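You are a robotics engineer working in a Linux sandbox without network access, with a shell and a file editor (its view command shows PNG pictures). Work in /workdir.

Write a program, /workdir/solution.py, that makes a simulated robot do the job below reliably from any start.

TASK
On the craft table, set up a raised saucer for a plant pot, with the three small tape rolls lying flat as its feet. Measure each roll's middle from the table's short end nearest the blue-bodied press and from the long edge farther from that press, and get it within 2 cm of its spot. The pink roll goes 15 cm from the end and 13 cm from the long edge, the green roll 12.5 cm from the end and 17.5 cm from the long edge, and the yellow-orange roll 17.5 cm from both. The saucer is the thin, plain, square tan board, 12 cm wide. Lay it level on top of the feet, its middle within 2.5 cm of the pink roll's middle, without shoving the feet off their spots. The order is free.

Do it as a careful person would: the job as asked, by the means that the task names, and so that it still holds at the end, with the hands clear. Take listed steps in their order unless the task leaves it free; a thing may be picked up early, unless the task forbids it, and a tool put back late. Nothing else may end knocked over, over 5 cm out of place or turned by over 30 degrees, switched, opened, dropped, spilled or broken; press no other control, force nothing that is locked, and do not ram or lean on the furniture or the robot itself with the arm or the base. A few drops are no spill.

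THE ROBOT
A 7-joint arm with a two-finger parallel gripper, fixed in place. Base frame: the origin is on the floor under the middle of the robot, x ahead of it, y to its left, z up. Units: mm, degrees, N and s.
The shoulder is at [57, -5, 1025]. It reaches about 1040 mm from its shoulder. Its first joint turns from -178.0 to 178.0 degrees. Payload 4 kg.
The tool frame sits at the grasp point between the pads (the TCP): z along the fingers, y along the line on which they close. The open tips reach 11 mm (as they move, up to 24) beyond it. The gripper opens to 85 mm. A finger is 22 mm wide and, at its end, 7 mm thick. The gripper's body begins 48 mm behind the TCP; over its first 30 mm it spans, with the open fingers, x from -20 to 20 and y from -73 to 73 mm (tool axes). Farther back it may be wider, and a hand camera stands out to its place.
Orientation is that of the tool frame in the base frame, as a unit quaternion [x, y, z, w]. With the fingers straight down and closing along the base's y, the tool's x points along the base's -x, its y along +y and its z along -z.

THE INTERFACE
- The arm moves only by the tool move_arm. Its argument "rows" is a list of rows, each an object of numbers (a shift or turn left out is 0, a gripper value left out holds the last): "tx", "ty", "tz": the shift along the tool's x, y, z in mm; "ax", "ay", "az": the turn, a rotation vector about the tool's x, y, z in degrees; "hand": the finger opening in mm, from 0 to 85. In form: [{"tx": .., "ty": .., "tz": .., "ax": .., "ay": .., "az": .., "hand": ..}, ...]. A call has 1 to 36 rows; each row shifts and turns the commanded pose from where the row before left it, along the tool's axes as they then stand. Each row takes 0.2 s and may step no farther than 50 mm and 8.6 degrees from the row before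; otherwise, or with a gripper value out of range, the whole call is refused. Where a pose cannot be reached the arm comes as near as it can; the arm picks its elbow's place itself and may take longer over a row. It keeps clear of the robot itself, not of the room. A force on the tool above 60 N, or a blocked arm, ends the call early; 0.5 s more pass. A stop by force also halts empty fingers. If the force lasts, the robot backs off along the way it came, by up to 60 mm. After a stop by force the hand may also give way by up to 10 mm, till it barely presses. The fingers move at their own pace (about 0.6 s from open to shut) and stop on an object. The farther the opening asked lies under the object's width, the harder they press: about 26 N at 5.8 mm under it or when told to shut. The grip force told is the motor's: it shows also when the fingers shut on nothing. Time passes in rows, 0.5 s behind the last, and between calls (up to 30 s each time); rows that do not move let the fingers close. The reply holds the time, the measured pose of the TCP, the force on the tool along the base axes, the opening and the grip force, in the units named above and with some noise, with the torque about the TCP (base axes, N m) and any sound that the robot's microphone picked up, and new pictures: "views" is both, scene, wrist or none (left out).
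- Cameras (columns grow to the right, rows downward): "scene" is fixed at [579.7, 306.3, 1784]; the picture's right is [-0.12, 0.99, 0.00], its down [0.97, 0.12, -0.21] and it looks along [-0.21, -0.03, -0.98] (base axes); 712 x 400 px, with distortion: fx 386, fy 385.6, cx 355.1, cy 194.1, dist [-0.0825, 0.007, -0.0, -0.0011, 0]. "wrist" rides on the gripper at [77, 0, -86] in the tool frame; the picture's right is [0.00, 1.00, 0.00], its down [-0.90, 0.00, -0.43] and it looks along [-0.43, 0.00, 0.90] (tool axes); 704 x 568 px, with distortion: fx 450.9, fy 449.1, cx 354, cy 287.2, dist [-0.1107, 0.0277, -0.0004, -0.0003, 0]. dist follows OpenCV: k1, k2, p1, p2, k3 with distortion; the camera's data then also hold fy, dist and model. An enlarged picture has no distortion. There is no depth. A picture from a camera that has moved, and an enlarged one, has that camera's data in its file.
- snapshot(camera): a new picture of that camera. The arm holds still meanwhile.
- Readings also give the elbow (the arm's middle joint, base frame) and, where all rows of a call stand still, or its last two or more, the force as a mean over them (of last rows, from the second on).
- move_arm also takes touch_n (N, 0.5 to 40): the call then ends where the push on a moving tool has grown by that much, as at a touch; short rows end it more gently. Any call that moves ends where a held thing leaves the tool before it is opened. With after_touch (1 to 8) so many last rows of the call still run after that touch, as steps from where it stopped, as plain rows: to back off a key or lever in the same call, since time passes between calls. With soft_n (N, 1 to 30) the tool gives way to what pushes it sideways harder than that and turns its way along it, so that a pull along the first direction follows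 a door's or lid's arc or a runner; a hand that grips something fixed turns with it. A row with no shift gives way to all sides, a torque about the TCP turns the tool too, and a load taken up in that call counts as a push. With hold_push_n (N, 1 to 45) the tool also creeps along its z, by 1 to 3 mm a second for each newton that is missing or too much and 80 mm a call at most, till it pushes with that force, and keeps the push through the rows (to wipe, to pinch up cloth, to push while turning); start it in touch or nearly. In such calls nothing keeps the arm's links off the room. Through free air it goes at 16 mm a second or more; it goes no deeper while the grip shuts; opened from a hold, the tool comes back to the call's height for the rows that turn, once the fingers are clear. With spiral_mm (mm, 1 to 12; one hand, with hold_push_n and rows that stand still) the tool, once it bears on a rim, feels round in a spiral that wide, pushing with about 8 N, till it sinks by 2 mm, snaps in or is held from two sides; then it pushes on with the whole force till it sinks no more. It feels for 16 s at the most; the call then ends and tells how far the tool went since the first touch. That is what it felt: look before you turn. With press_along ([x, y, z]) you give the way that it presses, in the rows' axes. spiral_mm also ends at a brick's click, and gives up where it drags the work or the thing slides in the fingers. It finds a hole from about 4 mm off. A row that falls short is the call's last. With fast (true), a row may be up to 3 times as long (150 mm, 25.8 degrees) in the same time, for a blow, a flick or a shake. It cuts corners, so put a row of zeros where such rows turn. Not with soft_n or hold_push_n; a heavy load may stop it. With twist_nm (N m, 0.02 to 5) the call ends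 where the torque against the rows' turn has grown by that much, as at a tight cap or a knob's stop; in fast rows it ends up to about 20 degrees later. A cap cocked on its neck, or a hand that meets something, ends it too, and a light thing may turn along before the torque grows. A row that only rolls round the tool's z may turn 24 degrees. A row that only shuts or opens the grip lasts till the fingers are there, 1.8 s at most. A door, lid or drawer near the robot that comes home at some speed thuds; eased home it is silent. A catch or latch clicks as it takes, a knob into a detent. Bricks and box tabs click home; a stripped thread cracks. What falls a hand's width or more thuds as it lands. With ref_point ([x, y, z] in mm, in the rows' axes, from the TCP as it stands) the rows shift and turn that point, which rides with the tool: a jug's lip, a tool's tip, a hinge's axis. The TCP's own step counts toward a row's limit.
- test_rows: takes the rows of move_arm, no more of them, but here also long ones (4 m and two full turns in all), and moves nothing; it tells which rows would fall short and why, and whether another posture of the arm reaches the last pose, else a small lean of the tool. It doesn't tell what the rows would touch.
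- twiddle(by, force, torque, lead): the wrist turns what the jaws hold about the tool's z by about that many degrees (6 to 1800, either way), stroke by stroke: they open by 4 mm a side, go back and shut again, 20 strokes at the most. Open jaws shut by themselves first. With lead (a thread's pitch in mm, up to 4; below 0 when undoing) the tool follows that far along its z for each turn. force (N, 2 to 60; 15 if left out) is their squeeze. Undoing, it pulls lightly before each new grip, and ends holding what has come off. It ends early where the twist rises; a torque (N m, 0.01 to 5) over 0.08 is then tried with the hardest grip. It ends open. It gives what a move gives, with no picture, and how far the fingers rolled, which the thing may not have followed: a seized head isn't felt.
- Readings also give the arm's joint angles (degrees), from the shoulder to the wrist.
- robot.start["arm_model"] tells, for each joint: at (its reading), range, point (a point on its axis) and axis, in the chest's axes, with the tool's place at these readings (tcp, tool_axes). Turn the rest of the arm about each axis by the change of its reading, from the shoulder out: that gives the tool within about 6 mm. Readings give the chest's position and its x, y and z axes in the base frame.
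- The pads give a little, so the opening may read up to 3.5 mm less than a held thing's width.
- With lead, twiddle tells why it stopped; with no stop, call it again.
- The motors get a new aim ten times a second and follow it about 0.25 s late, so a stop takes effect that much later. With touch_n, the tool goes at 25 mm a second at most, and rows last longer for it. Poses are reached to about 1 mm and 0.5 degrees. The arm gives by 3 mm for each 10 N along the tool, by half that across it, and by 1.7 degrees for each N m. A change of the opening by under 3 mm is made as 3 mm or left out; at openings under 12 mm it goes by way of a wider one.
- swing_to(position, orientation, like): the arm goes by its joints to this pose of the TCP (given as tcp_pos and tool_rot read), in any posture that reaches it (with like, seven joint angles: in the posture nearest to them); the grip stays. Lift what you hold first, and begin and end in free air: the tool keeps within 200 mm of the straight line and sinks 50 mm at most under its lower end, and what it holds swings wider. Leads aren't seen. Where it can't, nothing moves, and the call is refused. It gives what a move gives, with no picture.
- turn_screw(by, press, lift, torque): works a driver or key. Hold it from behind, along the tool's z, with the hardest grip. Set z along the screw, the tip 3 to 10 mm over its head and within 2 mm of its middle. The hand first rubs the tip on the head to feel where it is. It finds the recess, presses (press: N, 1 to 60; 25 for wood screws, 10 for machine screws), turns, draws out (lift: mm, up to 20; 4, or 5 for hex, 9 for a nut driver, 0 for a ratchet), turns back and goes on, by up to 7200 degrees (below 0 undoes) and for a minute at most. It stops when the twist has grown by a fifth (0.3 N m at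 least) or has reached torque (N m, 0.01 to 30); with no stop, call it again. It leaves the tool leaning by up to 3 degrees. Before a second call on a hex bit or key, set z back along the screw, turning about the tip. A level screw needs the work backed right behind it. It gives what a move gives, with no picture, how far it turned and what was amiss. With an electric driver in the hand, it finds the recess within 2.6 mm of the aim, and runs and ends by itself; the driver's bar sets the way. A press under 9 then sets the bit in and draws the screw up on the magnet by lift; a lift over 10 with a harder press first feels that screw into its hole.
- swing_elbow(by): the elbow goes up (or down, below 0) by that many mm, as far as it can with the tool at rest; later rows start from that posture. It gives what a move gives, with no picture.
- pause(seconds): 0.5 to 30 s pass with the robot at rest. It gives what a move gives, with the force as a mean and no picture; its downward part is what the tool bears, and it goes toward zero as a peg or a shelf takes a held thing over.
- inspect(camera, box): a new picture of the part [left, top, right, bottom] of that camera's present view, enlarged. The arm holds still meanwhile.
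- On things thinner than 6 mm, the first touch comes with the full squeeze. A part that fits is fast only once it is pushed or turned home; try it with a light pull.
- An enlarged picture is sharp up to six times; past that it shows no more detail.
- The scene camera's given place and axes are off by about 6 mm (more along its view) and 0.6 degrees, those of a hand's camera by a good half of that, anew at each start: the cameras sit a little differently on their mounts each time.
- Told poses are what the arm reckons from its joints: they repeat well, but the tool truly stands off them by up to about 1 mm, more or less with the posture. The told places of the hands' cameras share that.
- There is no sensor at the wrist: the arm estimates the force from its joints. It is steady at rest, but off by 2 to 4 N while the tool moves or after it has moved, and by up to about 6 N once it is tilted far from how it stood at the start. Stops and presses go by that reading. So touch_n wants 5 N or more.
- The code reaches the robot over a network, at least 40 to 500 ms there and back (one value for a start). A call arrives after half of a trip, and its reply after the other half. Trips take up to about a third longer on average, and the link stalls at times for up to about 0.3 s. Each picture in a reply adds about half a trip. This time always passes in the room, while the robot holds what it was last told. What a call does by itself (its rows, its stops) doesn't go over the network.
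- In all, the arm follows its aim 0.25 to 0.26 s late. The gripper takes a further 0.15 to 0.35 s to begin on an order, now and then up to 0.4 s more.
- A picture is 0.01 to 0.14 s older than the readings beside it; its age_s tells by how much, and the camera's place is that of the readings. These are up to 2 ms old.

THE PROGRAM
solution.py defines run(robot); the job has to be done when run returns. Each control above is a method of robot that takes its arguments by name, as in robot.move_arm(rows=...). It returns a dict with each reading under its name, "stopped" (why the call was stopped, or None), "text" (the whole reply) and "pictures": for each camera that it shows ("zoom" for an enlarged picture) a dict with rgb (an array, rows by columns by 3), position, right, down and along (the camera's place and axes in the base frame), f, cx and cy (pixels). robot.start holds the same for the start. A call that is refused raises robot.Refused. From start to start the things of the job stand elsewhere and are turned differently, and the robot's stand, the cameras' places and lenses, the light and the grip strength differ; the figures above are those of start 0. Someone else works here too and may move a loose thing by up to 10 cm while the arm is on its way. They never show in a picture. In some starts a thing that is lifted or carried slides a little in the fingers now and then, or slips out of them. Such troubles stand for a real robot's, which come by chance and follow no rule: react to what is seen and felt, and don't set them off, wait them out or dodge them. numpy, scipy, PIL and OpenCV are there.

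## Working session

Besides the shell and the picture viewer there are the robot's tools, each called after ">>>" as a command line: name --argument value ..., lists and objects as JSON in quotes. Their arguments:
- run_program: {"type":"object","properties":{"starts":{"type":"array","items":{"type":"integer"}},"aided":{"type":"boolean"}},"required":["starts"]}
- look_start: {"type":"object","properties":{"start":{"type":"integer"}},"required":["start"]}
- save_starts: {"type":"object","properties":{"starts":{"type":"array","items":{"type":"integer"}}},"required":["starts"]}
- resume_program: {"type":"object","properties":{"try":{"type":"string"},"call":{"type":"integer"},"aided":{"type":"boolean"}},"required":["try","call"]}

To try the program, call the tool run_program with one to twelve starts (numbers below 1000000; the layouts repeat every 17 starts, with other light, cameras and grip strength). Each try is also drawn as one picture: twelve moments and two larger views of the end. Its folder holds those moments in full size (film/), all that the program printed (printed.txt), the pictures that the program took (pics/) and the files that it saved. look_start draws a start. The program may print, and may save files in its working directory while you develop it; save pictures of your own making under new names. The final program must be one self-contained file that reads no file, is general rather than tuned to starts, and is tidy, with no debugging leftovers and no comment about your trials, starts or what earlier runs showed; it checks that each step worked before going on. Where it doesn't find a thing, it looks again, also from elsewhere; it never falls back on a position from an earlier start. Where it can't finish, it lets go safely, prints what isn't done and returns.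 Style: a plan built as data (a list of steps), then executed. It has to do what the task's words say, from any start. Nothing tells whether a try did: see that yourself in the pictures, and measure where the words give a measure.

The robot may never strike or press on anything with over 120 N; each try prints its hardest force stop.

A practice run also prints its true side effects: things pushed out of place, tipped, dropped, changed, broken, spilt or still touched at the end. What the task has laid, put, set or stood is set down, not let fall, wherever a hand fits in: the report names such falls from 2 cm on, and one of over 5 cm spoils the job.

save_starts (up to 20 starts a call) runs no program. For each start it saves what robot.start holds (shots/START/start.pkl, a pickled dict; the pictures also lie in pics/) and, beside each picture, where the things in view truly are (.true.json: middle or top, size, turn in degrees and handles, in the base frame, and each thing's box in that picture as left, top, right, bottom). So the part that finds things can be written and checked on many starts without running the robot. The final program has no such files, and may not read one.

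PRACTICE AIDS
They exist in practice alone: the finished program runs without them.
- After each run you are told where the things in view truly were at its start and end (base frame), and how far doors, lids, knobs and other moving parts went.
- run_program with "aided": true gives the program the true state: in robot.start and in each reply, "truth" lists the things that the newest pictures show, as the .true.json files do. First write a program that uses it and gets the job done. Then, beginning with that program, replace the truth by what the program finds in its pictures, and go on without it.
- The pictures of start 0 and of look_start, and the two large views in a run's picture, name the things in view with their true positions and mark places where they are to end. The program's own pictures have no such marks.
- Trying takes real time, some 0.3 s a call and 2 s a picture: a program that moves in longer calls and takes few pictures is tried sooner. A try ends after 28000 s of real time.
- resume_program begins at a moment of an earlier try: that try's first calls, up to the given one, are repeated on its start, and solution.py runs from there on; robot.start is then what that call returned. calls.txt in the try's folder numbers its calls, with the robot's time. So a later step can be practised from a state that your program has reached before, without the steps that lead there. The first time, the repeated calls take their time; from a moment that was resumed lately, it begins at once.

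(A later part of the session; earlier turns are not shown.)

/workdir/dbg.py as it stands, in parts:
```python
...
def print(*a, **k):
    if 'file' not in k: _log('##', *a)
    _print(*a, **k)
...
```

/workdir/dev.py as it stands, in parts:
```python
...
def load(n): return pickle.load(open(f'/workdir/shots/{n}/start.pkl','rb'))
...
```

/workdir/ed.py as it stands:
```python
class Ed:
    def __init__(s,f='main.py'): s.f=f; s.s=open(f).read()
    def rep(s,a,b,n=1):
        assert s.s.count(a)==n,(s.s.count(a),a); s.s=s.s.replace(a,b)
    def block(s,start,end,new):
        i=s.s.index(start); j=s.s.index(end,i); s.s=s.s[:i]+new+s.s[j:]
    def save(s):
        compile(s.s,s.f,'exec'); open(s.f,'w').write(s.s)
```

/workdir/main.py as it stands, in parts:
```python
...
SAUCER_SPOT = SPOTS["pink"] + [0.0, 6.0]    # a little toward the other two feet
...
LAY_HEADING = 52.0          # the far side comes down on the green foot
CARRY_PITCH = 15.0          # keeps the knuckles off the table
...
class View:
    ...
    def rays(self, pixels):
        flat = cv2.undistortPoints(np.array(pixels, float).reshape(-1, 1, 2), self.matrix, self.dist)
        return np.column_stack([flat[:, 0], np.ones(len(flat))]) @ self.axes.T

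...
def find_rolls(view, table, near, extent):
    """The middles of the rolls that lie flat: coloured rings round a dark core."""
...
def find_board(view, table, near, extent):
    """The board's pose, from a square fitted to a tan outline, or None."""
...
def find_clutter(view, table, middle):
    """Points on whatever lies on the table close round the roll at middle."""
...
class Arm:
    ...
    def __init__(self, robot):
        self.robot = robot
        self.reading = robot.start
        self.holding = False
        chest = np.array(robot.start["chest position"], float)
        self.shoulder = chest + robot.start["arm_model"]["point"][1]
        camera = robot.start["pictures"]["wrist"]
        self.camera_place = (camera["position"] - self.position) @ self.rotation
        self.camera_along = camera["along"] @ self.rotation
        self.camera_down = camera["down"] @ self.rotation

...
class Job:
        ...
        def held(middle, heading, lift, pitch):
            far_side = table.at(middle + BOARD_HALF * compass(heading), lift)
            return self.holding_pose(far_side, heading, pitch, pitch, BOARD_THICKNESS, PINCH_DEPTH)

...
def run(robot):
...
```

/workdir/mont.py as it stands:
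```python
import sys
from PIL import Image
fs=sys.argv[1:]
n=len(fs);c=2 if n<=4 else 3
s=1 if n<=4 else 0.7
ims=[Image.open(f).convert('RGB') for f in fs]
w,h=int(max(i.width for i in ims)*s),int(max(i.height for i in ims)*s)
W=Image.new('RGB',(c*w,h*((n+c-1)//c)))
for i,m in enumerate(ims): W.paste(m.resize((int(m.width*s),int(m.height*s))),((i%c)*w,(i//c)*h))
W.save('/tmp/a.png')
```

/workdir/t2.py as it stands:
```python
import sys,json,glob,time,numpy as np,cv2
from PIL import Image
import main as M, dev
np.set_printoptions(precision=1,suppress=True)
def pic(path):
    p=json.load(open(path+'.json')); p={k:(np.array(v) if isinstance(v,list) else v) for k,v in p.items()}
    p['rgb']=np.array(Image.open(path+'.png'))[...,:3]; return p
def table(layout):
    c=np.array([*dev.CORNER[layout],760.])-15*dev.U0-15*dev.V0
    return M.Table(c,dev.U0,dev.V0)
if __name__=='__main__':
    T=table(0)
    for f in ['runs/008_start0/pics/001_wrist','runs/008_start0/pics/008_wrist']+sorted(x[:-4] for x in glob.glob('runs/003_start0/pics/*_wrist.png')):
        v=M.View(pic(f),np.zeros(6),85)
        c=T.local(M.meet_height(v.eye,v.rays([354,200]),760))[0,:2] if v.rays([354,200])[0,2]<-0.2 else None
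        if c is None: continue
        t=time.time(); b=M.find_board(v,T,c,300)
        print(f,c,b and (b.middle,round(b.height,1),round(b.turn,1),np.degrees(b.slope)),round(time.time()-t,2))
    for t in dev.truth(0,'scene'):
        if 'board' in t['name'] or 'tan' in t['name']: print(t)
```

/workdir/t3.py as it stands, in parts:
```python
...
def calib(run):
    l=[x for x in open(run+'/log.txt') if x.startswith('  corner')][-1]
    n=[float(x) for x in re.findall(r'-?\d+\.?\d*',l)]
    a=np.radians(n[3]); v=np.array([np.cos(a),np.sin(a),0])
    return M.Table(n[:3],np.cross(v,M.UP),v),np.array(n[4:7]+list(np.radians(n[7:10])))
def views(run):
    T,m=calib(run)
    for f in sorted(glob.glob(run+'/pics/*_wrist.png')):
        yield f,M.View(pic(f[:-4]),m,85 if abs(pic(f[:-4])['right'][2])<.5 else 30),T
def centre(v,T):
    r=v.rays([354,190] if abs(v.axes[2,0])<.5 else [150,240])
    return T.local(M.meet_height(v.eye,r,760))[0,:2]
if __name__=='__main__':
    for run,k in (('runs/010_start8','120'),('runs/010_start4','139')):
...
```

```bash
cd /workdir && cat > e23.py <<'E'
from ed import Ed
e=Ed()
e.rep('''        turn = np.angle(np.sum((runs[:, 0] + 1j * runs[:, 1]) ** 4 / np.sum(runs ** 2, axis=1) ** 2)) / 4
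''','''        turn = np.angle(np.exp(4j * np.arctan2(runs[:, 1], runs[:, 0])).sum()) / 4
''')
e.rep('''SPOTS["pink"] + [0.0, 6.0] ''','''SPOTS["pink"] + [3.0, 4.0] ''')
e.rep('''held(SAUCER_SPOT, LAY_HEADING, lift, CARRY_PITCH)]''','''held(SAUCER_SPOT, LAY_HEADING, lift + 7, CARRY_PITCH)]''')
e.rep('''MAX_ATTEMPTS = 8            # at''','''MAX_ATTEMPTS = 10           # at''')
e.rep('''        except (Setback, robot.Refused) as setback:
            print(f"  setback: {setback}")''','''        except (Setback, robot.Refused, ValueError) as setback:     # ValueError: a fit broke down
            print(f"  setback: {setback}")''')
e.save()
E
python3 e23.py && cat main.py dbg.py > solution.py && cat > t9.py <<'E'
# finder robustness over every wrist picture of earlier runs, warnings as errors
import warnings; warnings.simplefilter('error', RuntimeWarning)
from t3 import *
from multiprocessing import Pool
def do(run):
    out=[]; n=0
    try: vs=list(views(run))
    except Exception as x: return run,0,[]
    for f,v,T in vs:
        try:
            if v.rays([354,190])[0,2]>-0.2: continue
            c=centre(v,T); n+=1
            M.find_board(v,T,c,210); M.find_rolls(v,T,c,210); M.find_clutter(v,T,c)
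        except Exception as x: out.append((f,repr(x)))
    return run,n,out
if __name__=='__main__':
    with Pool(4) as p: R=p.map(do,sys.argv[1:])
    print(sum(r[1] for r in R),'pictures',[r[2] for r in R if r[2]])
E
OMP_NUM_THREADS=1 timeout 550 python3 t9.py runs/017_start* runs/015_start20[0-7]
```

```text
465 pictures []
```

>>> run_program --starts '[212,213,214,215,216,217,218,219,220,221,222,223]'

```text
start 212: the program ran to its end; ended at 211 s after 120 calls; force stops 0; side effects: none; picture: runs/018_start212/film.png
truly, at the start (base frame, mm): roll of washi tape middle [510.0, 263.0, 767.0], turned -46.0 degrees; craft table top [976.0, 163.0, 760.0], turned -45.0 degrees; roll of washi tape middle [404.0, 357.0, 767.0], turned 45.0 degrees; roll of washi tape middle [441.0, 181.0, 767.0], turned -129.0 degrees; spine board middle [714.0, 164.0, 761.0], turned 136.0 degrees; pocket journal middle [424.0, 665.0, 767.0], turned -41.0 degrees; pocket journal middle [509.0, 566.0, 767.0], turned -48.0 degrees
truly, at the end (base frame, mm): craft table top [976.0, 163.0, 760.0], turned -45.0 degrees; roll of washi tape middle [271.0, 517.0, 767.0], turned 47.0 degrees; roll of washi tape middle [304.0, 482.0, 767.0], turned -73.0 degrees; spine board middle [259.0, 469.0, 776.0], turned -173.0 degrees; pocket journal middle [424.0, 665.0, 767.0], turned -41.0 degrees; pocket journal middle [509.0, 566.0, 767.0], turned -48.0 degrees; pocket journal middle [608.0, 481.0, 767.0], turned -43.0 degrees
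truly, parts that move: craft spray bottle trigger turns from 0 (shut) to 20 (open) degrees: -0 at the start, -0 to -0 on the way, -0 at the end
measure the table
find the board
set the green foot
  setback: the green roll is no longer under the hand
set the green foot
set the yellow foot
set the pink foot
slide the board near the edge
slide the board over the edge
lay the board on the feet
The saucer lies level on its three feet.
corner [ 56.4 480.4 759.7] feet {'green': [126.0, 177.0], 'yellow': [174.0, 175.0], 'pink': [150.0, 131.0]} board (array([151.7, 134.1]), np.float64(16.7), array([-0.5,  0.3]))

start 213: the program ran to its end; ended at 467 s after 241 calls; force stops 0; side effects: none; picture: runs/018_start213/film.png
truly, at the start (base frame, mm): roll of washi tape middle [786.0, 205.0, 767.0], turned 46.0 degrees; craft table top [1046.0, 234.0, 760.0], turned -45.0 degrees; roll of washi tape middle [531.0, 299.0, 767.0], turned 135.0 degrees; roll of washi tape middle [643.0, 408.0, 767.0], turned -134.0 degrees; spine board middle [635.0, 143.0, 761.0], turned -111.0 degrees; pulp coaster middle [756.0, 403.0, 761.0], turned -45.0 degrees
truly, at the end (base frame, mm): craft table top [1046.0, 234.0, 760.0], turned -45.0 degrees; roll of washi tape middle [340.0, 588.0, 767.0], turned 79.0 degrees; roll of washi tape middle [375.0, 553.0, 767.0], turned -96.0 degrees; spine board middle [331.0, 540.0, 776.0], turned -83.0 degrees; pocket journal middle [580.0, 637.0, 767.0], turned -48.0 degrees; pocket journal middle [495.0, 736.0, 767.0], turned -41.0 degrees; pocket journal middle [679.0, 552.0, 767.0], turned -43.0 degrees
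truly, parts that move: wax melter tap lever turns from 0 (shut) to 22 (open) degrees: -0 at the start, -0 to -0 on the way, -0 at the end
measure the table
find the board
set the green foot
  setback: stopped in row 15: the held thing left the tool; the commanded pose is now the measured one
set the green foot
set the yellow foot
  setback: stopped in row 6: the held thing left the tool; the commanded pose is now the measured one
set the yellow foot
set the pink foot
slide the board near the edge
slide the board over the edge
lay the board on the feet
clear the spots
clear the spots
set the green foot
set the yellow foot
set the pink foot
slide the board near the edge
slide the board over the edge
lay the board on the feet
The saucer lies level on its three feet.
corner [127.4 552.6 759.3] feet {'green': [124.0, 177.0], 'yellow': [175.0, 176.0], 'pink': [149.0, 131.0]} board (array([152.6, 135.7]), np.float64(17.6), array([0.1, 0.2]))

start 214: the program ran to its end; ended at 182 s after 112 calls; force stops 0; side effects: none; picture: runs/018_start214/film.png
truly, at the start (base frame, mm): roll of washi tape middle [617.0, 201.0, 767.0], turned 41.0 degrees; roll of washi tape middle [463.0, 308.0, 767.0], turned -43.0 degrees; roll of washi tape middle [302.0, 377.0, 767.0], turned -135.0 degrees; spine board middle [600.0, 15.0, 761.0], turned 25.0 degrees; pocket journal middle [424.0, 665.0, 767.0], turned -41.0 degrees
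truly, at the end (base frame, mm): roll of washi tape middle [271.0, 517.0, 767.0], turned -43.0 degrees; roll of washi tape middle [303.0, 483.0, 767.0], turned -72.0 degrees; spine board middle [261.0, 467.0, 776.0], turned 97.0 degrees; pocket journal middle [424.0, 665.0, 767.0], turned -41.0 degrees; pocket journal middle [509.0, 566.0, 767.0], turned -48.0 degrees; pocket journal middle [608.0, 481.0, 767.0], turned -43.0 degrees
measure the table
find the board
set the green foot
set the yellow foot
set the pink foot
slide the board near the edge
slide the board over the edge
lay the board on the feet
The saucer lies level on its three feet.
corner [ 57.  479.5 759.6] feet {'green': [126.0, 177.0], 'yellow': [173.0, 176.0], 'pink': [151.0, 132.0]} board (array([153.9, 134.9]), np.float64(17.7), array([-0.3,  0.3]))

start 215: the program ran to its end; ended at 190 s after 112 calls; force stops 0; side effects: none; picture: runs/018_start215/film.png
truly, at the start (base frame, mm): roll of washi tape middle [609.0, 301.0, 767.0], turned 49.0 degrees; craft table top [940.0, 269.0, 760.0], turned -45.0 degrees; roll of washi tape middle [436.0, 465.0, 767.0], turned -43.0 degrees; roll of washi tape middle [389.0, 552.0, 767.0], turned 131.0 degrees; spine board middle [516.0, 197.0, 761.0], turned 159.0 degrees
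truly, at the end (base frame, mm): craft table top [940.0, 269.0, 760.0], turned -45.0 degrees; roll of washi tape middle [236.0, 622.0, 767.0], turned -43.0 degrees; roll of washi tape middle [266.0, 589.0, 767.0], turned -165.0 degrees; spine board middle [224.0, 573.0, 776.0], turned -173.0 degrees; pocket journal middle [473.0, 672.0, 767.0], turned -48.0 degrees; pocket journal middle [389.0, 771.0, 767.0], turned -41.0 degrees; pocket journal middle [573.0, 587.0, 767.0], turned -43.0 degrees
measure the table
find the board
set the green foot
set the yellow foot
set the pink foot
slide the board near the edge
slide the board over the edge
lay the board on the feet
The saucer lies level on its three feet.
corner [ 22.1 586.2 759.5] feet {'green': [126.0, 176.0], 'yellow': [171.0, 175.0], 'pink': [150.0, 132.0]} board (array([153.2, 133.6]), np.float64(17.6), array([-0. , -0.1]))

start 216: the program ran to its end; ended at 189 s after 113 calls; force stops 0; side effects: none; picture: runs/018_start216/film.png
truly, at the start (base frame, mm): roll of washi tape middle [530.0, 248.0, 767.0], turned -45.0 degrees; craft table top [976.0, 234.0, 760.0], turned -45.0 degrees; roll of washi tape middle [431.0, 429.0, 767.0], turned 38.0 degrees; roll of washi tape middle [244.0, 391.0, 767.0], turned 50.0 degrees; spine board middle [727.0, 37.0, 761.0], turned 42.0 degrees; pocket journal middle [424.0, 736.0, 767.0], turned -41.0 degrees; pocket journal middle [509.0, 637.0, 767.0], turned -48.0 degrees
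truly, at the end (base frame, mm): craft table top [976.0, 234.0, 760.0], turned -45.0 degrees; roll of washi tape middle [270.0, 589.0, 767.0], turned 37.0 degrees; roll of washi tape middle [303.0, 553.0, 767.0], turned 107.0 degrees; spine board middle [260.0, 538.0, 776.0], turned 96.0 degrees; pocket journal middle [509.0, 637.0, 767.0], turned -48.0 degrees; pocket journal middle [424.0, 736.0, 767.0], turned -41.0 degrees; pocket journal middle [608.0, 552.0, 767.0], turned -43.0 degrees
measure the table
find the board
set the green foot
set the yellow foot
set the pink foot
slide the board near the edge
slide the board over the edge
lay the board on the feet
The saucer lies level on its three feet.
corner [ 56.3 551.5 759.6] feet {'green': [125.0, 177.0], 'yellow': [174.0, 175.0], 'pink': [150.0, 132.0]} board (array([153.4, 133.7]), np.float64(18.1), array([0.2, 0.4]))

start 217: the program ran to its end; ended at 234 s after 122 calls; force stops 0; side effects: none; picture: runs/018_start217/film.png
truly, at the start (base frame, mm): roll of washi tape middle [658.0, 204.0, 767.0], turned -43.0 degrees; craft table top [940.0, 269.0, 760.0], turned -45.0 degrees; roll of washi tape middle [460.0, 389.0, 767.0], turned -45.0 degrees; roll of washi tape middle [408.0, 463.0, 767.0], turned 50.0 degrees; spine board middle [750.0, 112.0, 761.0], turned 36.0 degrees; invitation box middle [799.0, 332.0, 766.0], turned -46.0 degrees; pulp coaster middle [651.0, 438.0, 761.0], turned -45.0 degrees; invitation box middle [909.0, 202.0, 766.0], turned -48.0 degrees
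truly, at the end (base frame, mm): craft table top [940.0, 269.0, 760.0], turned -45.0 degrees; roll of washi tape middle [235.0, 623.0, 767.0], turned -45.0 degrees; roll of washi tape middle [268.0, 588.0, 767.0], turned 108.0 degrees; spine board middle [224.0, 576.0, 776.0], turned 97.0 degrees; pocket journal middle [474.0, 672.0, 767.0], turned -48.0 degrees; pocket journal middle [389.0, 771.0, 767.0], turned -41.0 degrees; pocket journal middle [573.0, 587.0, 767.0], turned -43.0 degrees
measure the table
find the board
set the green foot
set the yellow foot
  setback: the yellow roll is no longer under the hand
set the yellow foot
set the pink foot
slide the board near the edge
slide the board over the edge
lay the board on the feet
The saucer lies level on its three feet.
corner [ 21.5 586.2 759.4] feet {'green': [125.0, 176.0], 'yellow': [174.0, 175.0], 'pink': [150.0, 132.0]} board (array([150.8, 135. ]), np.float64(17.5), array([0. , 0.2]))

start 218: the program ran to its end; ended at 193 s after 116 calls; force stops 0; side effects: none; picture: runs/018_start218/film.png
truly, at the start (base frame, mm): roll of washi tape middle [416.0, 340.0, 767.0], turned 44.0 degrees; craft table top [976.0, 304.0, 760.0], turned -45.0 degrees; roll of washi tape middle [561.0, 281.0, 767.0], turned -44.0 degrees; roll of washi tape middle [514.0, 562.0, 767.0], turned -45.0 degrees; spine board middle [807.0, 121.0, 761.0], turned -127.0 degrees; pulp coaster middle [686.0, 474.0, 761.0], turned -45.0 degrees; invitation box middle [834.0, 368.0, 766.0], turned -46.0 degrees
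truly, at the end (base frame, mm): craft table top [976.0, 304.0, 760.0], turned -45.0 degrees; roll of washi tape middle [268.0, 660.0, 767.0], turned -47.0 degrees; roll of washi tape middle [303.0, 623.0, 767.0], turned 3.0 degrees; spine board middle [259.0, 612.0, 776.0], turned -83.0 degrees; pocket journal middle [509.0, 707.0, 767.0], turned -48.0 degrees; pocket journal middle [424.0, 806.0, 767.0], turned -41.0 degrees; pocket journal middle [608.0, 622.0, 767.0], turned -43.0 degrees
truly, parts that move: foil press die slides from 0 (shut) to 34 (open) mm: -0 at the start, -0 to -0 on the way, -0 at the end; wax melter tap lever turns from 0 (shut) to 22 (open) degrees: -0 at the start, -0 to -0 on the way, -0 at the end
measure the table
find the board
set the green foot
set the yellow foot
set the pink foot
slide the board near the edge
slide the board over the edge
lay the board on the feet
The saucer lies level on its three feet.
corner [ 54.9 622.5 759.3] feet {'green': [122.0, 177.0], 'yellow': [173.0, 175.0], 'pink': [148.0, 132.0]} board (array([150. , 135.4]), np.float64(18.5), array([0.4, 0. ]))

start 219: the program ran to its end; ended at 205 s after 128 calls; force stops 0; side effects: none; picture: runs/018_start219/film.png
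truly, at the start (base frame, mm): roll of washi tape middle [428.0, 275.0, 767.0], turned -134.0 degrees; roll of washi tape middle [537.0, 415.0, 767.0], turned 137.0 degrees; roll of washi tape middle [491.0, 200.0, 767.0], turned 38.0 degrees; spine board middle [674.0, 21.0, 761.0], turned 13.0 degrees; pulp coaster middle [721.0, 368.0, 761.0], turned -45.0 degrees; pocket journal middle [643.0, 516.0, 767.0], turned -43.0 degrees; pocket journal middle [544.0, 601.0, 767.0], turned -48.0 degrees
truly, at the end (base frame, mm): roll of washi tape middle [305.0, 553.0, 767.0], turned 137.0 degrees; roll of washi tape middle [338.0, 519.0, 767.0], turned 88.0 degrees; spine board middle [293.0, 504.0, 776.0], turned 96.0 degrees; pocket journal middle [459.0, 700.0, 767.0], turned -41.0 degrees; pocket journal middle [544.0, 601.0, 767.0], turned -48.0 degrees; pocket journal middle [643.0, 516.0, 767.0], turned -43.0 degrees
measure the table
find the board
set the green foot
set the yellow foot
set the pink foot
  setback: stopped in row 4: the held thing left the tool; the commanded pose is now the measured one
set the pink foot
slide the board near the edge
slide the board over the edge
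lay the board on the feet
The saucer lies level on its three feet.
corner [ 91.2 516.7 759.7] feet {'green': [125.0, 177.0], 'yellow': [173.0, 177.0], 'pink': [150.0, 131.0]} board (array([150.4, 133.8]), np.float64(19.6), array([-0.1,  0.3]))

start 220: the program ran to its end; ended at 240 s after 113 calls; force stops 0; side effects: none; picture: runs/018_start220/film.png
truly, at the start (base frame, mm): roll of washi tape middle [586.0, 222.0, 767.0], turned 43.0 degrees; craft table top [1011.0, 198.0, 760.0], turned -45.0 degrees; roll of washi tape middle [451.0, 386.0, 767.0], turned -128.0 degrees; roll of washi tape middle [305.0, 422.0, 767.0], turned -140.0 degrees; spine board middle [725.0, 31.0, 761.0], turned 50.0 degrees
truly, at the end (base frame, mm): roll of washi tape middle [305.0, 553.0, 767.0], turned -128.0 degrees; roll of washi tape middle [339.0, 518.0, 767.0], turned -84.0 degrees; spine board middle [295.0, 506.0, 776.0], turned 97.0 degrees; pocket journal middle [544.0, 601.0, 767.0], turned -48.0 degrees; pocket journal middle [459.0, 700.0, 767.0], turned -41.0 degrees; pocket journal middle [643.0, 516.0, 767.0], turned -43.0 degrees
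measure the table
find the board
set the green foot
set the yellow foot
set the pink foot
slide the board near the edge
slide the board over the edge
lay the board on the feet
The saucer lies level on its three feet.
corner [ 91.7 516.  758.8] feet {'green': [125.0, 176.0], 'yellow': [173.0, 175.0], 'pink': [149.0, 131.0]} board (array([150.8, 136.1]), np.float64(17.1), array([-0.3, -0.3]))

start 221: the program ran to its end; ended at 184 s after 113 calls; force stops 0; side effects: none; picture: runs/018_start221/film.png
truly, at the start (base frame, mm): roll of washi tape middle [407.0, 361.0, 767.0], turned 45.0 degrees; craft table top [940.0, 269.0, 760.0], turned -45.0 degrees; roll of washi tape middle [236.0, 450.0, 767.0], turned 40.0 degrees; roll of washi tape middle [564.0, 373.0, 767.0], turned -140.0 degrees; spine board middle [675.0, 95.0, 761.0], turned 174.0 degrees
truly, at the end (base frame, mm): craft table top [940.0, 269.0, 760.0], turned -45.0 degrees; roll of washi tape middle [235.0, 623.0, 767.0], turned 29.0 degrees; roll of washi tape middle [270.0, 587.0, 767.0], turned -84.0 degrees; spine board middle [224.0, 572.0, 776.0], turned -173.0 degrees; pocket journal middle [474.0, 672.0, 767.0], turned -48.0 degrees; pocket journal middle [389.0, 771.0, 767.0], turned -41.0 degrees; pocket journal middle [573.0, 587.0, 767.0], turned -43.0 degrees
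measure the table
find the board
set the green foot
  setback: stopped in row 1: the held thing left the tool; the commanded pose is now the measured one
set the green foot
set the yellow foot
set the pink foot
slide the board near the edge
slide the board over the edge
lay the board on the feet
The saucer lies level on its three feet.
corner [ 22.9 586.3 758.9] feet {'green': [125.0, 176.0], 'yellow': [176.0, 175.0], 'pink': [150.0, 132.0]} board (array([153.5, 132.9]), np.float64(18.3), array([0.1, 0.1]))

start 222: the program ran to its end; ended at 188 s after 121 calls; force stops 0; side effects: none; picture: runs/018_start222/film.png
truly, at the start (base frame, mm): roll of washi tape middle [636.0, 328.0, 767.0], turned 41.0 degrees; roll of washi tape middle [389.0, 280.0, 767.0], turned 42.0 degrees; roll of washi tape middle [491.0, 476.0, 767.0], turned 135.0 degrees; spine board middle [672.0, 183.0, 761.0], turned -104.0 degrees; pocket journal middle [509.0, 637.0, 767.0], turned -48.0 degrees; pocket journal middle [608.0, 552.0, 767.0], turned -43.0 degrees
truly, at the end (base frame, mm): roll of washi tape middle [269.0, 587.0, 767.0], turned 41.0 degrees; roll of washi tape middle [303.0, 554.0, 767.0], turned -178.0 degrees; spine board middle [259.0, 540.0, 776.0], turned -83.0 degrees; pocket journal middle [509.0, 637.0, 767.0], turned -48.0 degrees; pocket journal middle [424.0, 736.0, 767.0], turned -41.0 degrees; pocket journal middle [608.0, 552.0, 767.0], turned -43.0 degrees
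truly, parts that move: foil press die slides from 0 (shut) to 34 (open) mm: -0 at the start, -0 to -0 on the way, -0 at the end
measure the table
find the board
set the green foot
  setback: the green roll is no longer under the hand
set the green foot
set the yellow foot
set the pink foot
slide the board near the edge
slide the board over the edge
lay the board on the feet
The saucer lies level on its three feet.
corner [ 56.3 551.6 759.8] feet {'green': [125.0, 173.0], 'yellow': [173.0, 175.0], 'pink': [149.0, 130.0]} board (array([151.1, 134.5]), np.float64(17.8), array([-0.3,  0. ]))

start 223: the program ran to its end; ended at 206 s after 121 calls; force stops 0; side effects: none; picture: runs/018_start223/film.png
truly, at the start (base frame, mm): roll of washi tape middle [414.0, 504.0, 767.0], turned 128.0 degrees; craft table top [976.0, 304.0, 760.0], turned -45.0 degrees; roll of washi tape middle [537.0, 482.0, 767.0], turned -44.0 degrees; roll of washi tape middle [469.0, 289.0, 767.0], turned -45.0 degrees; spine board middle [748.0, 173.0, 761.0], turned 33.0 degrees
truly, at the end (base frame, mm): craft table top [976.0, 304.0, 760.0], turned -45.0 degrees; roll of washi tape middle [269.0, 658.0, 767.0], turned -44.0 degrees; roll of washi tape middle [305.0, 622.0, 767.0], turned 13.0 degrees; spine board middle [259.0, 609.0, 776.0], turned 97.0 degrees; pocket journal middle [509.0, 707.0, 767.0], turned -48.0 degrees; pocket journal middle [424.0, 806.0, 767.0], turned -41.0 degrees; pocket journal middle [608.0, 622.0, 767.0], turned -43.0 degrees
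truly, parts that move: wax melter tap lever turns from 0 (shut) to 22 (open) degrees: -0 at the start, -0 to -0 on the way, -0 at the end
measure the table
find the board
set the green foot
set the yellow foot
  setback: the yellow roll is no longer under the hand
set the yellow foot
set the pink foot
slide the board near the edge
slide the board over the edge
lay the board on the feet
The saucer lies level on its three feet.
corner [ 57.  623.1 759.6] feet {'green': [125.0, 176.0], 'yellow': [176.0, 176.0], 'pink': [149.0, 131.0]} board (array([152.1, 134.2]), np.float64(18.2), array([ 0.4, -0.1]))
```

```bash
cd /workdir && awk '/lay the board/{c++} c==1' runs/018_start213/log.txt | cut -c1-200 | head -62; ls runs/018_start213/pics | grep png | tr '\n' ' '
```

```text
## lay the board on the feet
  mv t 189.5 [169.9  90.5 193.9] w 85.2 F [ 1.  -1.2  0.1] [60, 27, -4, 92, 3, 44, -2] n=13 err=1.4  
  look [150. 160.] 300.0 {'green': [123.0, 174.0], 'yellow': [173.0, 177.0], 'pink': [149.0, 130.0]} 
  mv t 193.7 [673.  -13.9 197.5] w 85.2 F [ 1.7  0.4 -0.9] [16, 27, 15, 90, -10, 52, 9] n=13 err=1.7  
  look [706.9  29.2] 300.0 {'board': [706.9, 29.2]} (np.float64(1.5), np.float64(-0.5), array([ 0.1, -0.4]))
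  swing t 200.8 [705.8 -78.3 122.2] w 85.2 F [2.  0.5 4.3] [-35, 53, 0, 122, -99, 74, -95]  
  mv t 202.7 [705.8 -78.2 122.3] w 30.4 F [1.9 0.5 4.4] [-35, 53, 0, 122, -99, 74, -95] n=2 err=0.1  
  mv t 205.6 [705.6 -77.5   1.1] w 30.4 F [2.4 1.3 5.6] [-40, 84, -4, 106, -96, 88, -80] n=6 err=1.2  
  mv t 207.5 [706.8 -32.8   2.4] w 30.4 F [1.5 0.  4.4] [-36, 84, -7, 104, -101, 85, -81] n=5 err=0.7  
  mv t 209.4 [707.  -33.3   2.4] w 2.8 F [0.9 1.2 4.9] [-36, 84, -7, 104, -101, 84, -81] n=2 err=0.5  
  mv t 210.7 [706.2 -33.1   9.6] w 2.8 F [1.7 0.  4.7] [-36, 83, -7, 105, -101, 85, -80] n=1 err=0.3  
  mv t 212.6 [706.3  -8.1  58.2] w 2.8 F [2.1 1.7 4.6] [-29, 64, -5, 115, -109, 70, -90] n=4 err=0.5  
  mv t 215.0 [649.8  86.6  57.8] w 3.1 F [1.  0.2 2.7] [-17, 70, -4, 80, -75, 76, -122] n=8 err=0.3  
  mv t 220.5 [198.1  97.6  66. ] w 3.1 F [ 0.7 -2.   1.2] [14, 66, -23, 119, -111, 56, -80] n=23 err=1.3  
  mv t 222.4 [199.4  98.8  48.7] w 3.1 F [1.5 2.  3.4] [14, 69, -22, 117, -111, 57, -78] n=5 err=1.0  
  mv t 224.0 [196.7 100.   56.5] w 20.1 F [ 0.7 -0.4  3.4] [14, 68, -22, 118, -111, 56, -78] n=1 err=0.4  
  mv t 227.3 [204.7  93.3  32.4] w 20.1 F [ 1.1 -0.8  1.9] [21, 55, -21, 118, -114, 35, -92] n=12 err=0.4  
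  mv t 228.7 [204.6  93.3  32.4] w 20.1 F [ 1.  -0.6  1.9] [21, 55, -21, 118, -114, 36, -92] n=2 err=0.1  
  mv t 230.7 [232.3  72.   32.9] w 20.1 F [-0.1  0.8  1.6] [17, 54, -20, 121, -110, 37, -91] n=6 err=0.5  
  mv t 233.0 [231.1  71.5 159.7] w 20.1 F [-0.4 -0.2  0.9] [13, 35, -26, 120, -89, 33, -124] n=6 err=1.3  
  swing t 240.2 [176.4  71.6 197.7] w 20.1 F [ 0.6 -0.7  0.5] [61, 26, -2, 91, 1, 50, -1]  
  mv t 242.0 [176.6  71.  197.7] w 85.2 F [ 1.  -0.2  0.2] [61, 26, -2, 91, 1, 49, -1] n=1 err=0.6  
  look [159.7 128.1] 300.0 {'green': [40.7, 165.1], 'yellow': [73.7, 140.1], 'board': [154.8, 167.9]} (np.float64(14.8), np.float64(35.5), array([-0.9, -8.4]))
## clear the spots
  mv t 244.5 [175.9  97.6 191.9] w 85.2 F [ 1.4 -0.5 -0.2] [61, 28, -2, 91, 1, 44, 0] n=1 err=0.9  
  look [154.8 167.9] 300.0 {'green': [40.8, 164.9], 'yellow': [73.8, 139.9], 'board': [154.9, 167.7]} (np.float64(14.6), np.float64(35.5), array([-0.8, -8.2]))
  mv t 248.1 [191.1 193.9  93. ] w 60.5 F [ 0.2 -0.2  0.7] [64, 56, 16, 52, -13, 72, -62] n=10 err=1.0  
  mv t 249.6 [191.8 194.2  52.4] w 60.5 F [ 1.1 -0.7 -1.4] [64, 59, 15, 54, -14, 68, -62] n=3 err=0.6  
  mv t 253.1 [191.1 194.   27.9] w 60.5 F [-0.8 -1.5  1. ] [64, 61, 15, 55, -14, 65, -62] n=17 err=15.8 ['touch_n'] stopped in row 13: the force on the tool changed by as much as was ask
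  mv t 260.0 [455.1 187.9  25.6] w 57.4 F [-0.5  3.5  8.1] [40, 59, 12, 60, -13, 62, -38] n=30 err=3.3 ['hold_push_n'] 
  mv t 261.1 [457.5 185.2  33.6] w 59.2 F [ 0.4 -1.8  0.5] [40, 58, 12, 60, -12, 63, -38] n=2 err=7.9  stopped in row 2: the held thing left the tool; the commanded pose is 
  mv t 263.6 [458.2 185.6 110.5] w 60.5 F [ 0.7 -1.5 -0.4] [40, 53, 13, 55, -11, 73, -39] n=4 err=1.0  
  mv t 265.9 [411.3  99.  195.9] w 85.2 F [0.7 0.1 1.3] [38, 27, 1, 91, -1, 49, 1] n=7 err=1.0  
  look [420. 160.] 300.0 {'board': [416.6, 160.2]} (np.float64(11.6), np.float64(35.1), array([-7.7, -5.3]))
  mv t 269.0 [171.2  92.8 193.7] w 85.2 F [ 1.2 -0.3  0.7] [58, 28, -7, 91, 5, 45, -4] n=7 err=1.4  
  look [150. 160.] 300.0 {'green': [41.0, 165.0], 'yellow': [74.0, 140.0]} 
## clear the spots
  mv t 272.6 [407.  100.1 196.7] w 85.2 F [ 1.5  0.4 -0.9] [39, 27, 1, 91, -1, 49, 2] n=6 err=1.2  
  look [416.6 160.2] 300.0 {'board': [416.4, 160.2]} (np.float64(11.6), np.float64(35.0), array([-7.7, -5.5]))
  mv t 276.4 [309.6  98.1 109.3] w 85.2 F [ 1.2 -1.  -0.8] [57, 40, 14, 82, -10, 58, -56] n=7 err=1.6  
  mv t 278.1 [308.4  97.3  37.8] w 85.2 F [ 1.3 -1.  -0.7] [56, 46, 13, 86, -12, 49, -54] n=4 err=0.6  
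  mv t 280.0 [308.7  96.9  16.7] w 85.2 F [ 0.9  0.1 -1. ] [56, 48, 12, 87, -12, 46, -54] n=5 err=0.6 ['touch_n'] 
  mv t 287.1 [442.5 175.4  17.8] w 85.2 F [-0.1 -0.8 -0.9] [41, 57, 12, 65, -11, 59, -44] n=31 err=0.6 ['touch_n'] 
  mv t 288.7 [442.2 174.9 108.9] w 85.2 F [ 0.5 -0.8 -1.7] [41, 51, 12, 60, -10, 70, -45] n=4 err=1.2  
  mv t 291.0 [475.2 125.1 189. ] w 85.2 F [ 2.1 -1.2  0.8] [31, 28, 0, 92, 0, 40, 1] n=7 err=0.9  
  look [494.2 205.5] 300.0 {'board': [443.2, 172.2]} (np.float64(1.4), np.float64(30.4), array([0. , 0.2]))
  mv t 293.1 [431.2 106.6 195. ] w 85.2 F [ 0.3 -0.3  0.3] [35, 27, -1, 91, 1, 46, 0] n=2 err=0.5  
  look [443.2 172.2] 300.0 {'pink': [378.2, 120.2], 'board': [443.6, 172.5]} (np.float64(1.2), np.float64(30.4), array([0.1, 0.1]))
  mv t 296.1 [170.   91.3 194.1] w 85.2 F [ 1.7 -0.6  0.7] [57, 27, -8, 91, 5, 45, -4] n=7 err=1.2  
  look [150. 160.] 300.0 {'green': [41.0, 165.0], 'yellow': [74.0, 140.0]} 
## set the green foot
  mv t 298.4 [ 80.2  84.5 186.2] w 85.2 F [2.1 0.9 1.7] [65, 29, -10, 92, 9, 37, -6] n=3 err=0.9  
  look [ 41. 165.] 300.0 {'green': [41.0, 165.0], 'yellow': [74.0, 140.0]} 
  mv t 301.1 [ 40.5 165.3  81.5] w 60.5 F [ 0.  -0.4  0.9] [67, 62, -16, 42, 14, 76, 24] n=5 err=0.9  
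  mv t 302.4 [ 41.5 165.   44.7] w 60.5 F [ 0.7 -1.3 -1. ] [67, 64, -15, 45, 14, 72, 23] n=2 err=1.3  
  mv t 304.7 [ 41.9 163.6  25.9] w 60.5 F [ 0.5 -0.5 -0.6] [67, 65, -15, 46, 14, 70, 23] n=4 err=1.1 ['touch_n'] 
  mv t 306.4 [ 41.9 163.6  25.9] w 40.9 F [ 0.5 -0.7 -0.1] [67, 65, -15, 46, 14, 70, 23] n=2 err=0.1  
  mv t 307.6 [ 41.7 164.3  46.2] w 40.9 F [ 0.9  0.1 -0.5] [67, 64, -15, 45, 14, 72, 23] n=1 err=0.5  
  mv t 309.2 [ 60.1 210.2  45.2] w 40.9 F [ 0.6 -1.8 -0.6] [65, 72, -16, 27, 16, 82, 40] n=3 err=0.7  
  mv t 311.6 [124.5 174.8  46. ] w 40.9 F [ 2.3  0.2 -0.9] [57, 61, -19, 54, 18, 68, 51] n=4 err=0.5  
  mv t 313.7 [124.8 175.9  26. ] w 40.9 F [ 1.  -0.6  3.3] [57, 62, -19, 54, 18, 66, 51] n=6 err=1.5 ['touch_n'] 
  mv t 315.5 [125.2 175.4  24. ] w 52.4 F [ 1.  -1.2 -0.8] [57, 63, -19, 54, 18, 66, 51] n=2 err=2.1  
000_scene.png 000_wrist.png 001_wrist.png 005_wrist.png 007_wrist.png 013_wrist.png 017_wrist.png 019_wrist.png 022_wrist.png 024_wrist.png 027_wrist.png 035_wrist.png 037_wrist.png 041_wrist.png 051_wrist.png 054_wrist.png 058_wrist.png 070_wrist.png 073_wrist.png 085_wrist.png 087_wrist.png 091_wrist.png 103_wrist.png 105_wrist.png 110_wrist.png 116_wrist.png 118_wrist.png 123_wrist.png 128_wrist.png 131_wrist.png 133_wrist.png 137_wrist.png 156_wrist.png 158_wrist.png 167_wrist.png 170_wrist.png 172_wrist.png 180_wrist.png 182_wrist.png 184_wrist.png 186_wrist.png 190_wrist.png 201_wrist.png 203_wrist.png 206_wrist.png 217_wrist.png 219_wrist.png 222_wrist.png 233_wrist.png 235_wrist.png 240_wrist.png 245_wrist.png 248_wrist.png 252_wrist.png 257_wrist.png 260_wrist.png 262_wrist.png 265_wrist.png 283_wrist.png 
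```

View /workdir/runs/018_start213/film.png

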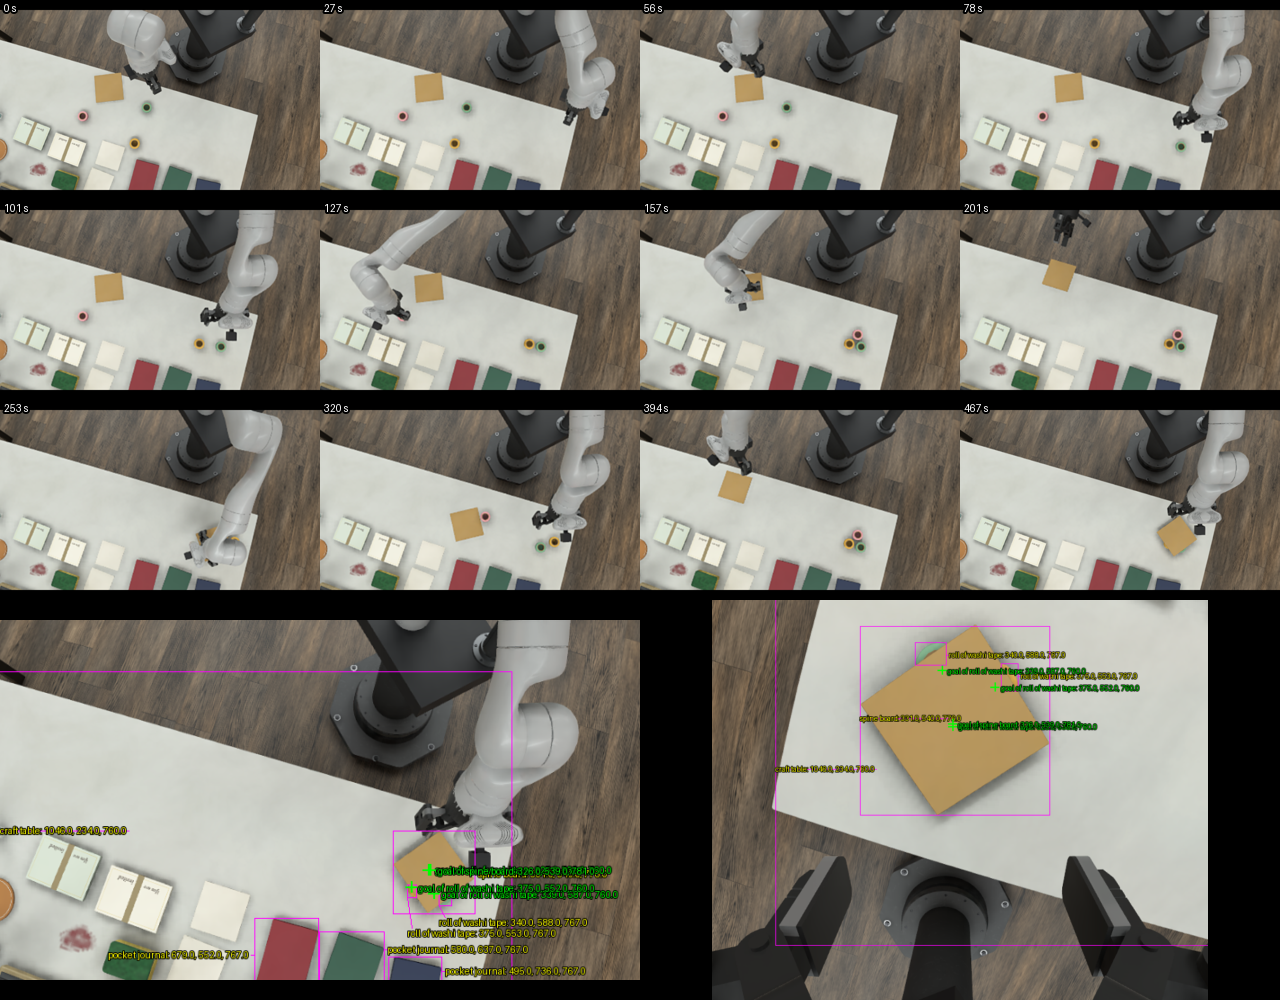

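```bash
cd /workdir && python3 - <<'E'
import glob,json,numpy as np
out=[]
for r in sorted(glob.glob('runs/014_start*'))[:4]:
    for f in sorted(glob.glob(r+'/pics/*_wrist.json')):
        p=json.load(open(f))
        if abs(p['right'][2])>.5 and p['position'][2]<850: out.append(f[:-5]+'.png'); break
print(out)
import subprocess; subprocess.run(['python3','mont.py',*out])
E
```

```text
['runs/014_start104/pics/130_wrist.png', 'runs/014_start111/pics/119_wrist.png', 'runs/014_start133/pics/117_wrist.png', 'runs/014_start140/pics/152_wrist.png']
```

View /tmp/a.png

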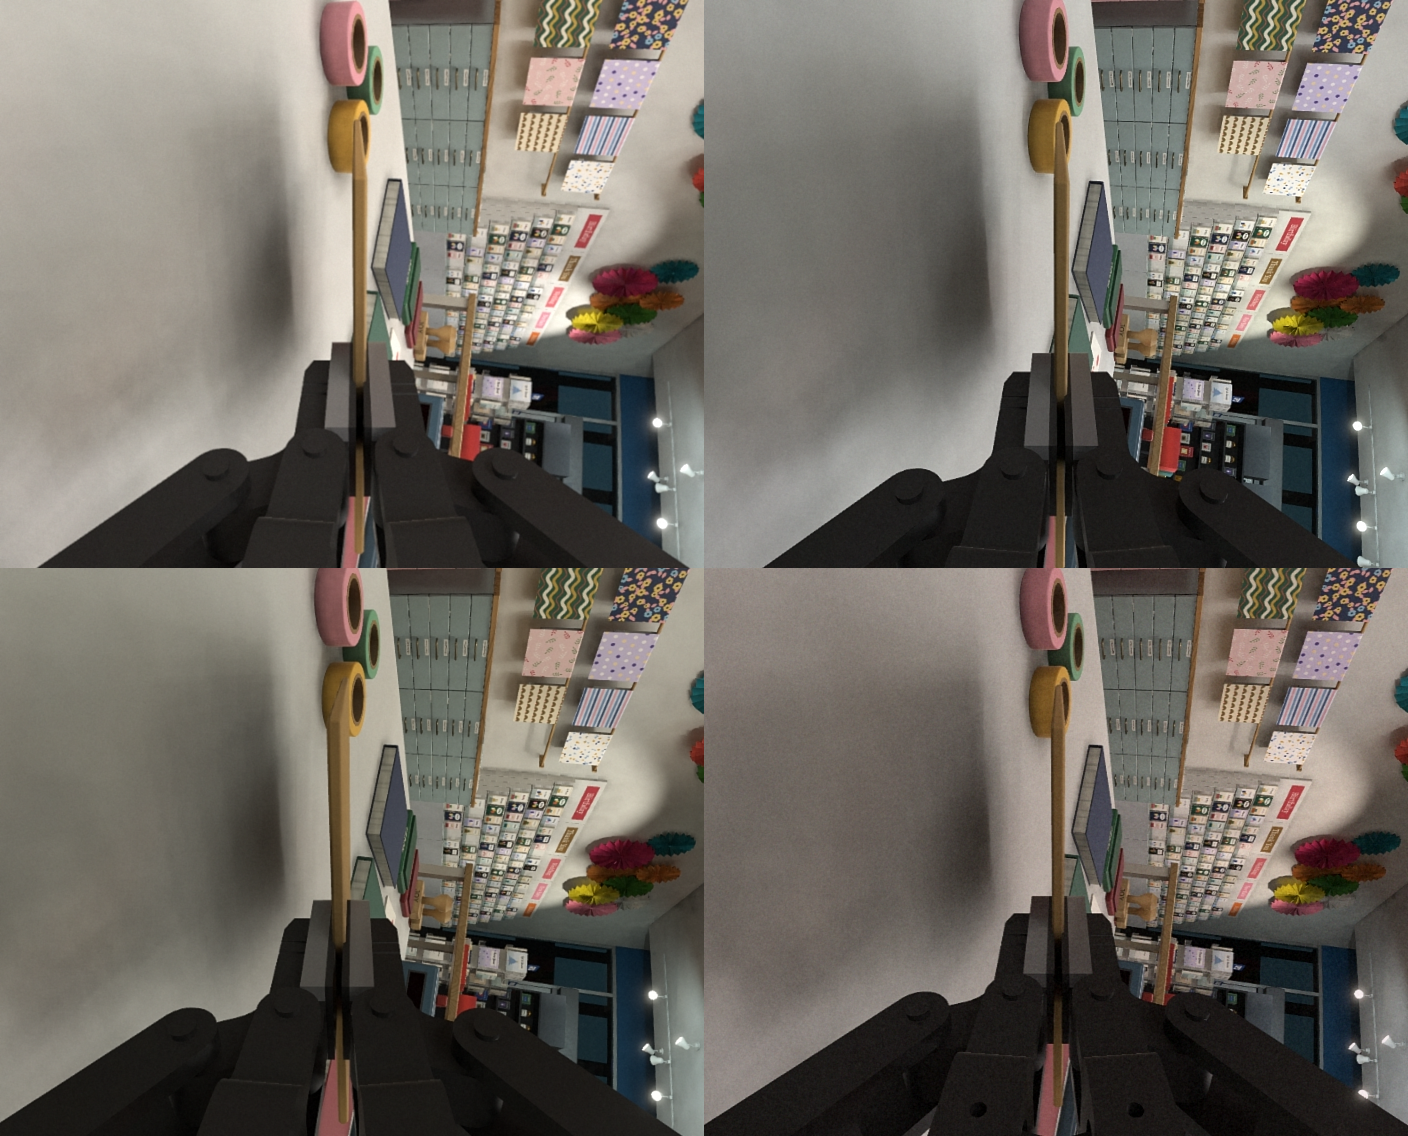

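```bash
cd /workdir && cat > t10.py <<'E'
from t3 import *
tiles=[]
for run in ['runs/017_start205','runs/017_start207','runs/017_start211','runs/014_start133','runs/014_start140','runs/014_start111']:
    T,m=calib(run); n=0
    for f in sorted(glob.glob(run+'/pics/*_wrist.png')):
        p=pic(f[:-4])
        if abs(p['right'][2])>.5 and p['position'][2]<870:
            g=p['rgb'][380:420,300:400].mean(2)
            if np.mean(g<110)<0.7: continue
            n+=1
            if n>7: break
            tiles.append((run[-3:]+'/'+f[-13:-10],p['rgb'][80:450,300:410]))
W=Image.new('RGB',(112*12,390*((len(tiles)+11)//12)))
from PIL import ImageDraw
d=ImageDraw.Draw(W)
for i,(t,im) in enumerate(tiles):
    W.paste(Image.fromarray(im),(112*(i%12),390*(i//12)+15)); d.text((112*(i%12),390*(i//12)),t)
W.save('/tmp/a.png'); print(len(tiles))
E
python3 t10.py
```

```text
24
```

View /tmp/a.png

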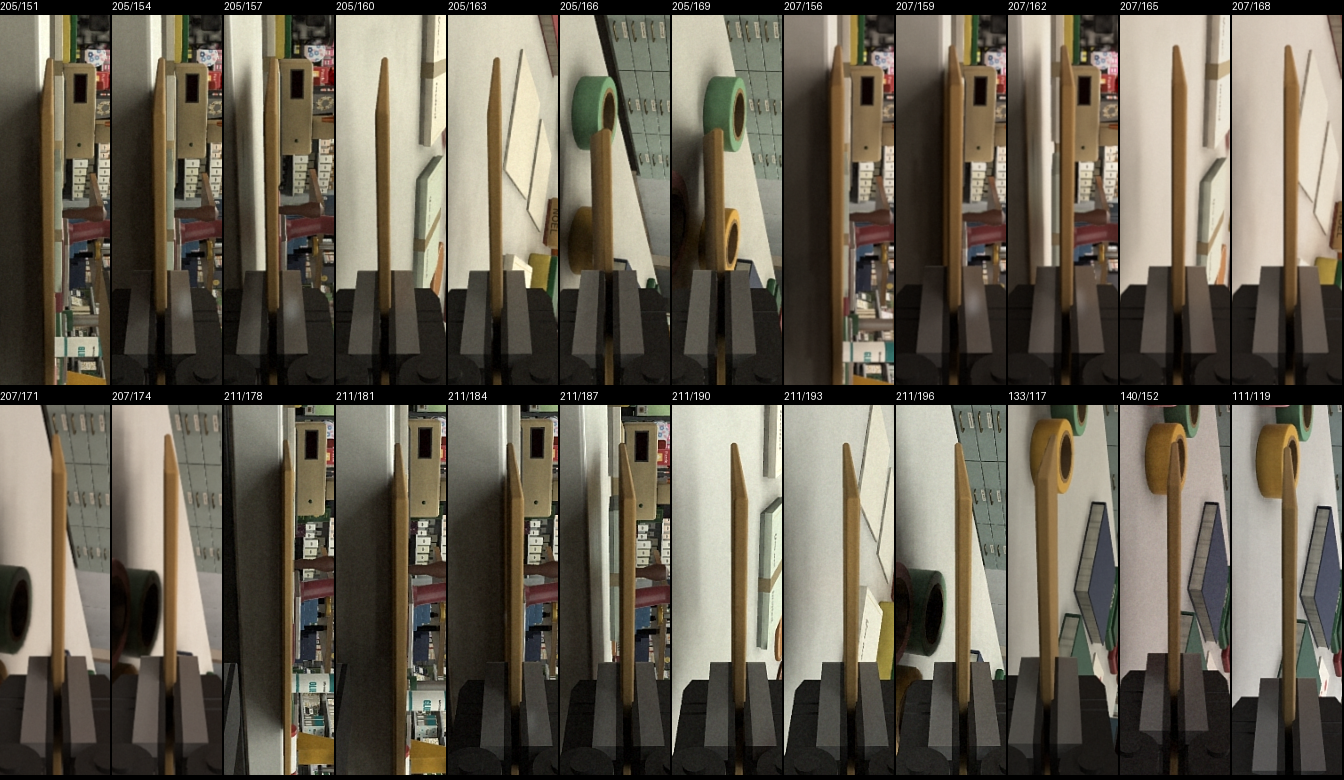

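```bash
cd /workdir && python3 - <<'E'
import glob,re
for r in sorted(glob.glob('runs/01[0-8]_start*')):
    try: L=open(r+'/log.txt').read().splitlines()
    except: continue
    seq=[];cur=[]
    for l in L:
        m=re.match(r'  mv t .* w ([\d.]+) F .*\[(.*)\] n=',l)
        if not m: continue
        w=float(m[1]); j=[int(x) for x in m[2].split(',')]
        if 1<w<7 and abs(j[4])>50: cur.append(w)
        elif cur: seq.append(cur); cur=[]
    for c in seq:
        if max(c)-min(c)>0.05: print(r[5:],c)
    globals().setdefault('N',[]).extend(seq)
print(len(N),'carries', sorted({c[0] for c in N}))
E
```

```text
010_start3 [3.2, 2.9, 2.9, 2.9, 2.9, 2.9]
011_start12 [2.9, 2.9, 2.9, 2.9, 2.9, 3.1]
012_start106 [3.3, 2.9, 2.9, 2.9, 2.9, 2.9]
013_start108 [3.2, 2.8, 2.8, 2.8, 2.8, 2.8]
014_start140 [3.2, 2.8, 2.8, 2.8, 2.8, 2.8]
014_start142 [3.3, 2.7, 2.7, 2.7, 2.7, 2.7]
014_start142 [3.3, 2.7, 2.7, 2.7, 2.7, 2.7]
015_start200 [2.7, 4.3, 2.7, 2.7, 2.7, 2.7]
017_start205 [2.9, 2.9, 2.9, 2.9, 3.2, 3.2]
018_start213 [2.8, 2.8, 2.8, 3.1, 3.1, 3.1]
018_start222 [3.1, 2.8, 2.8, 2.8, 2.8, 2.8]
93 carries [2.6, 2.7, 2.8, 2.9, 3.0, 3.1, 3.2, 3.3]
```

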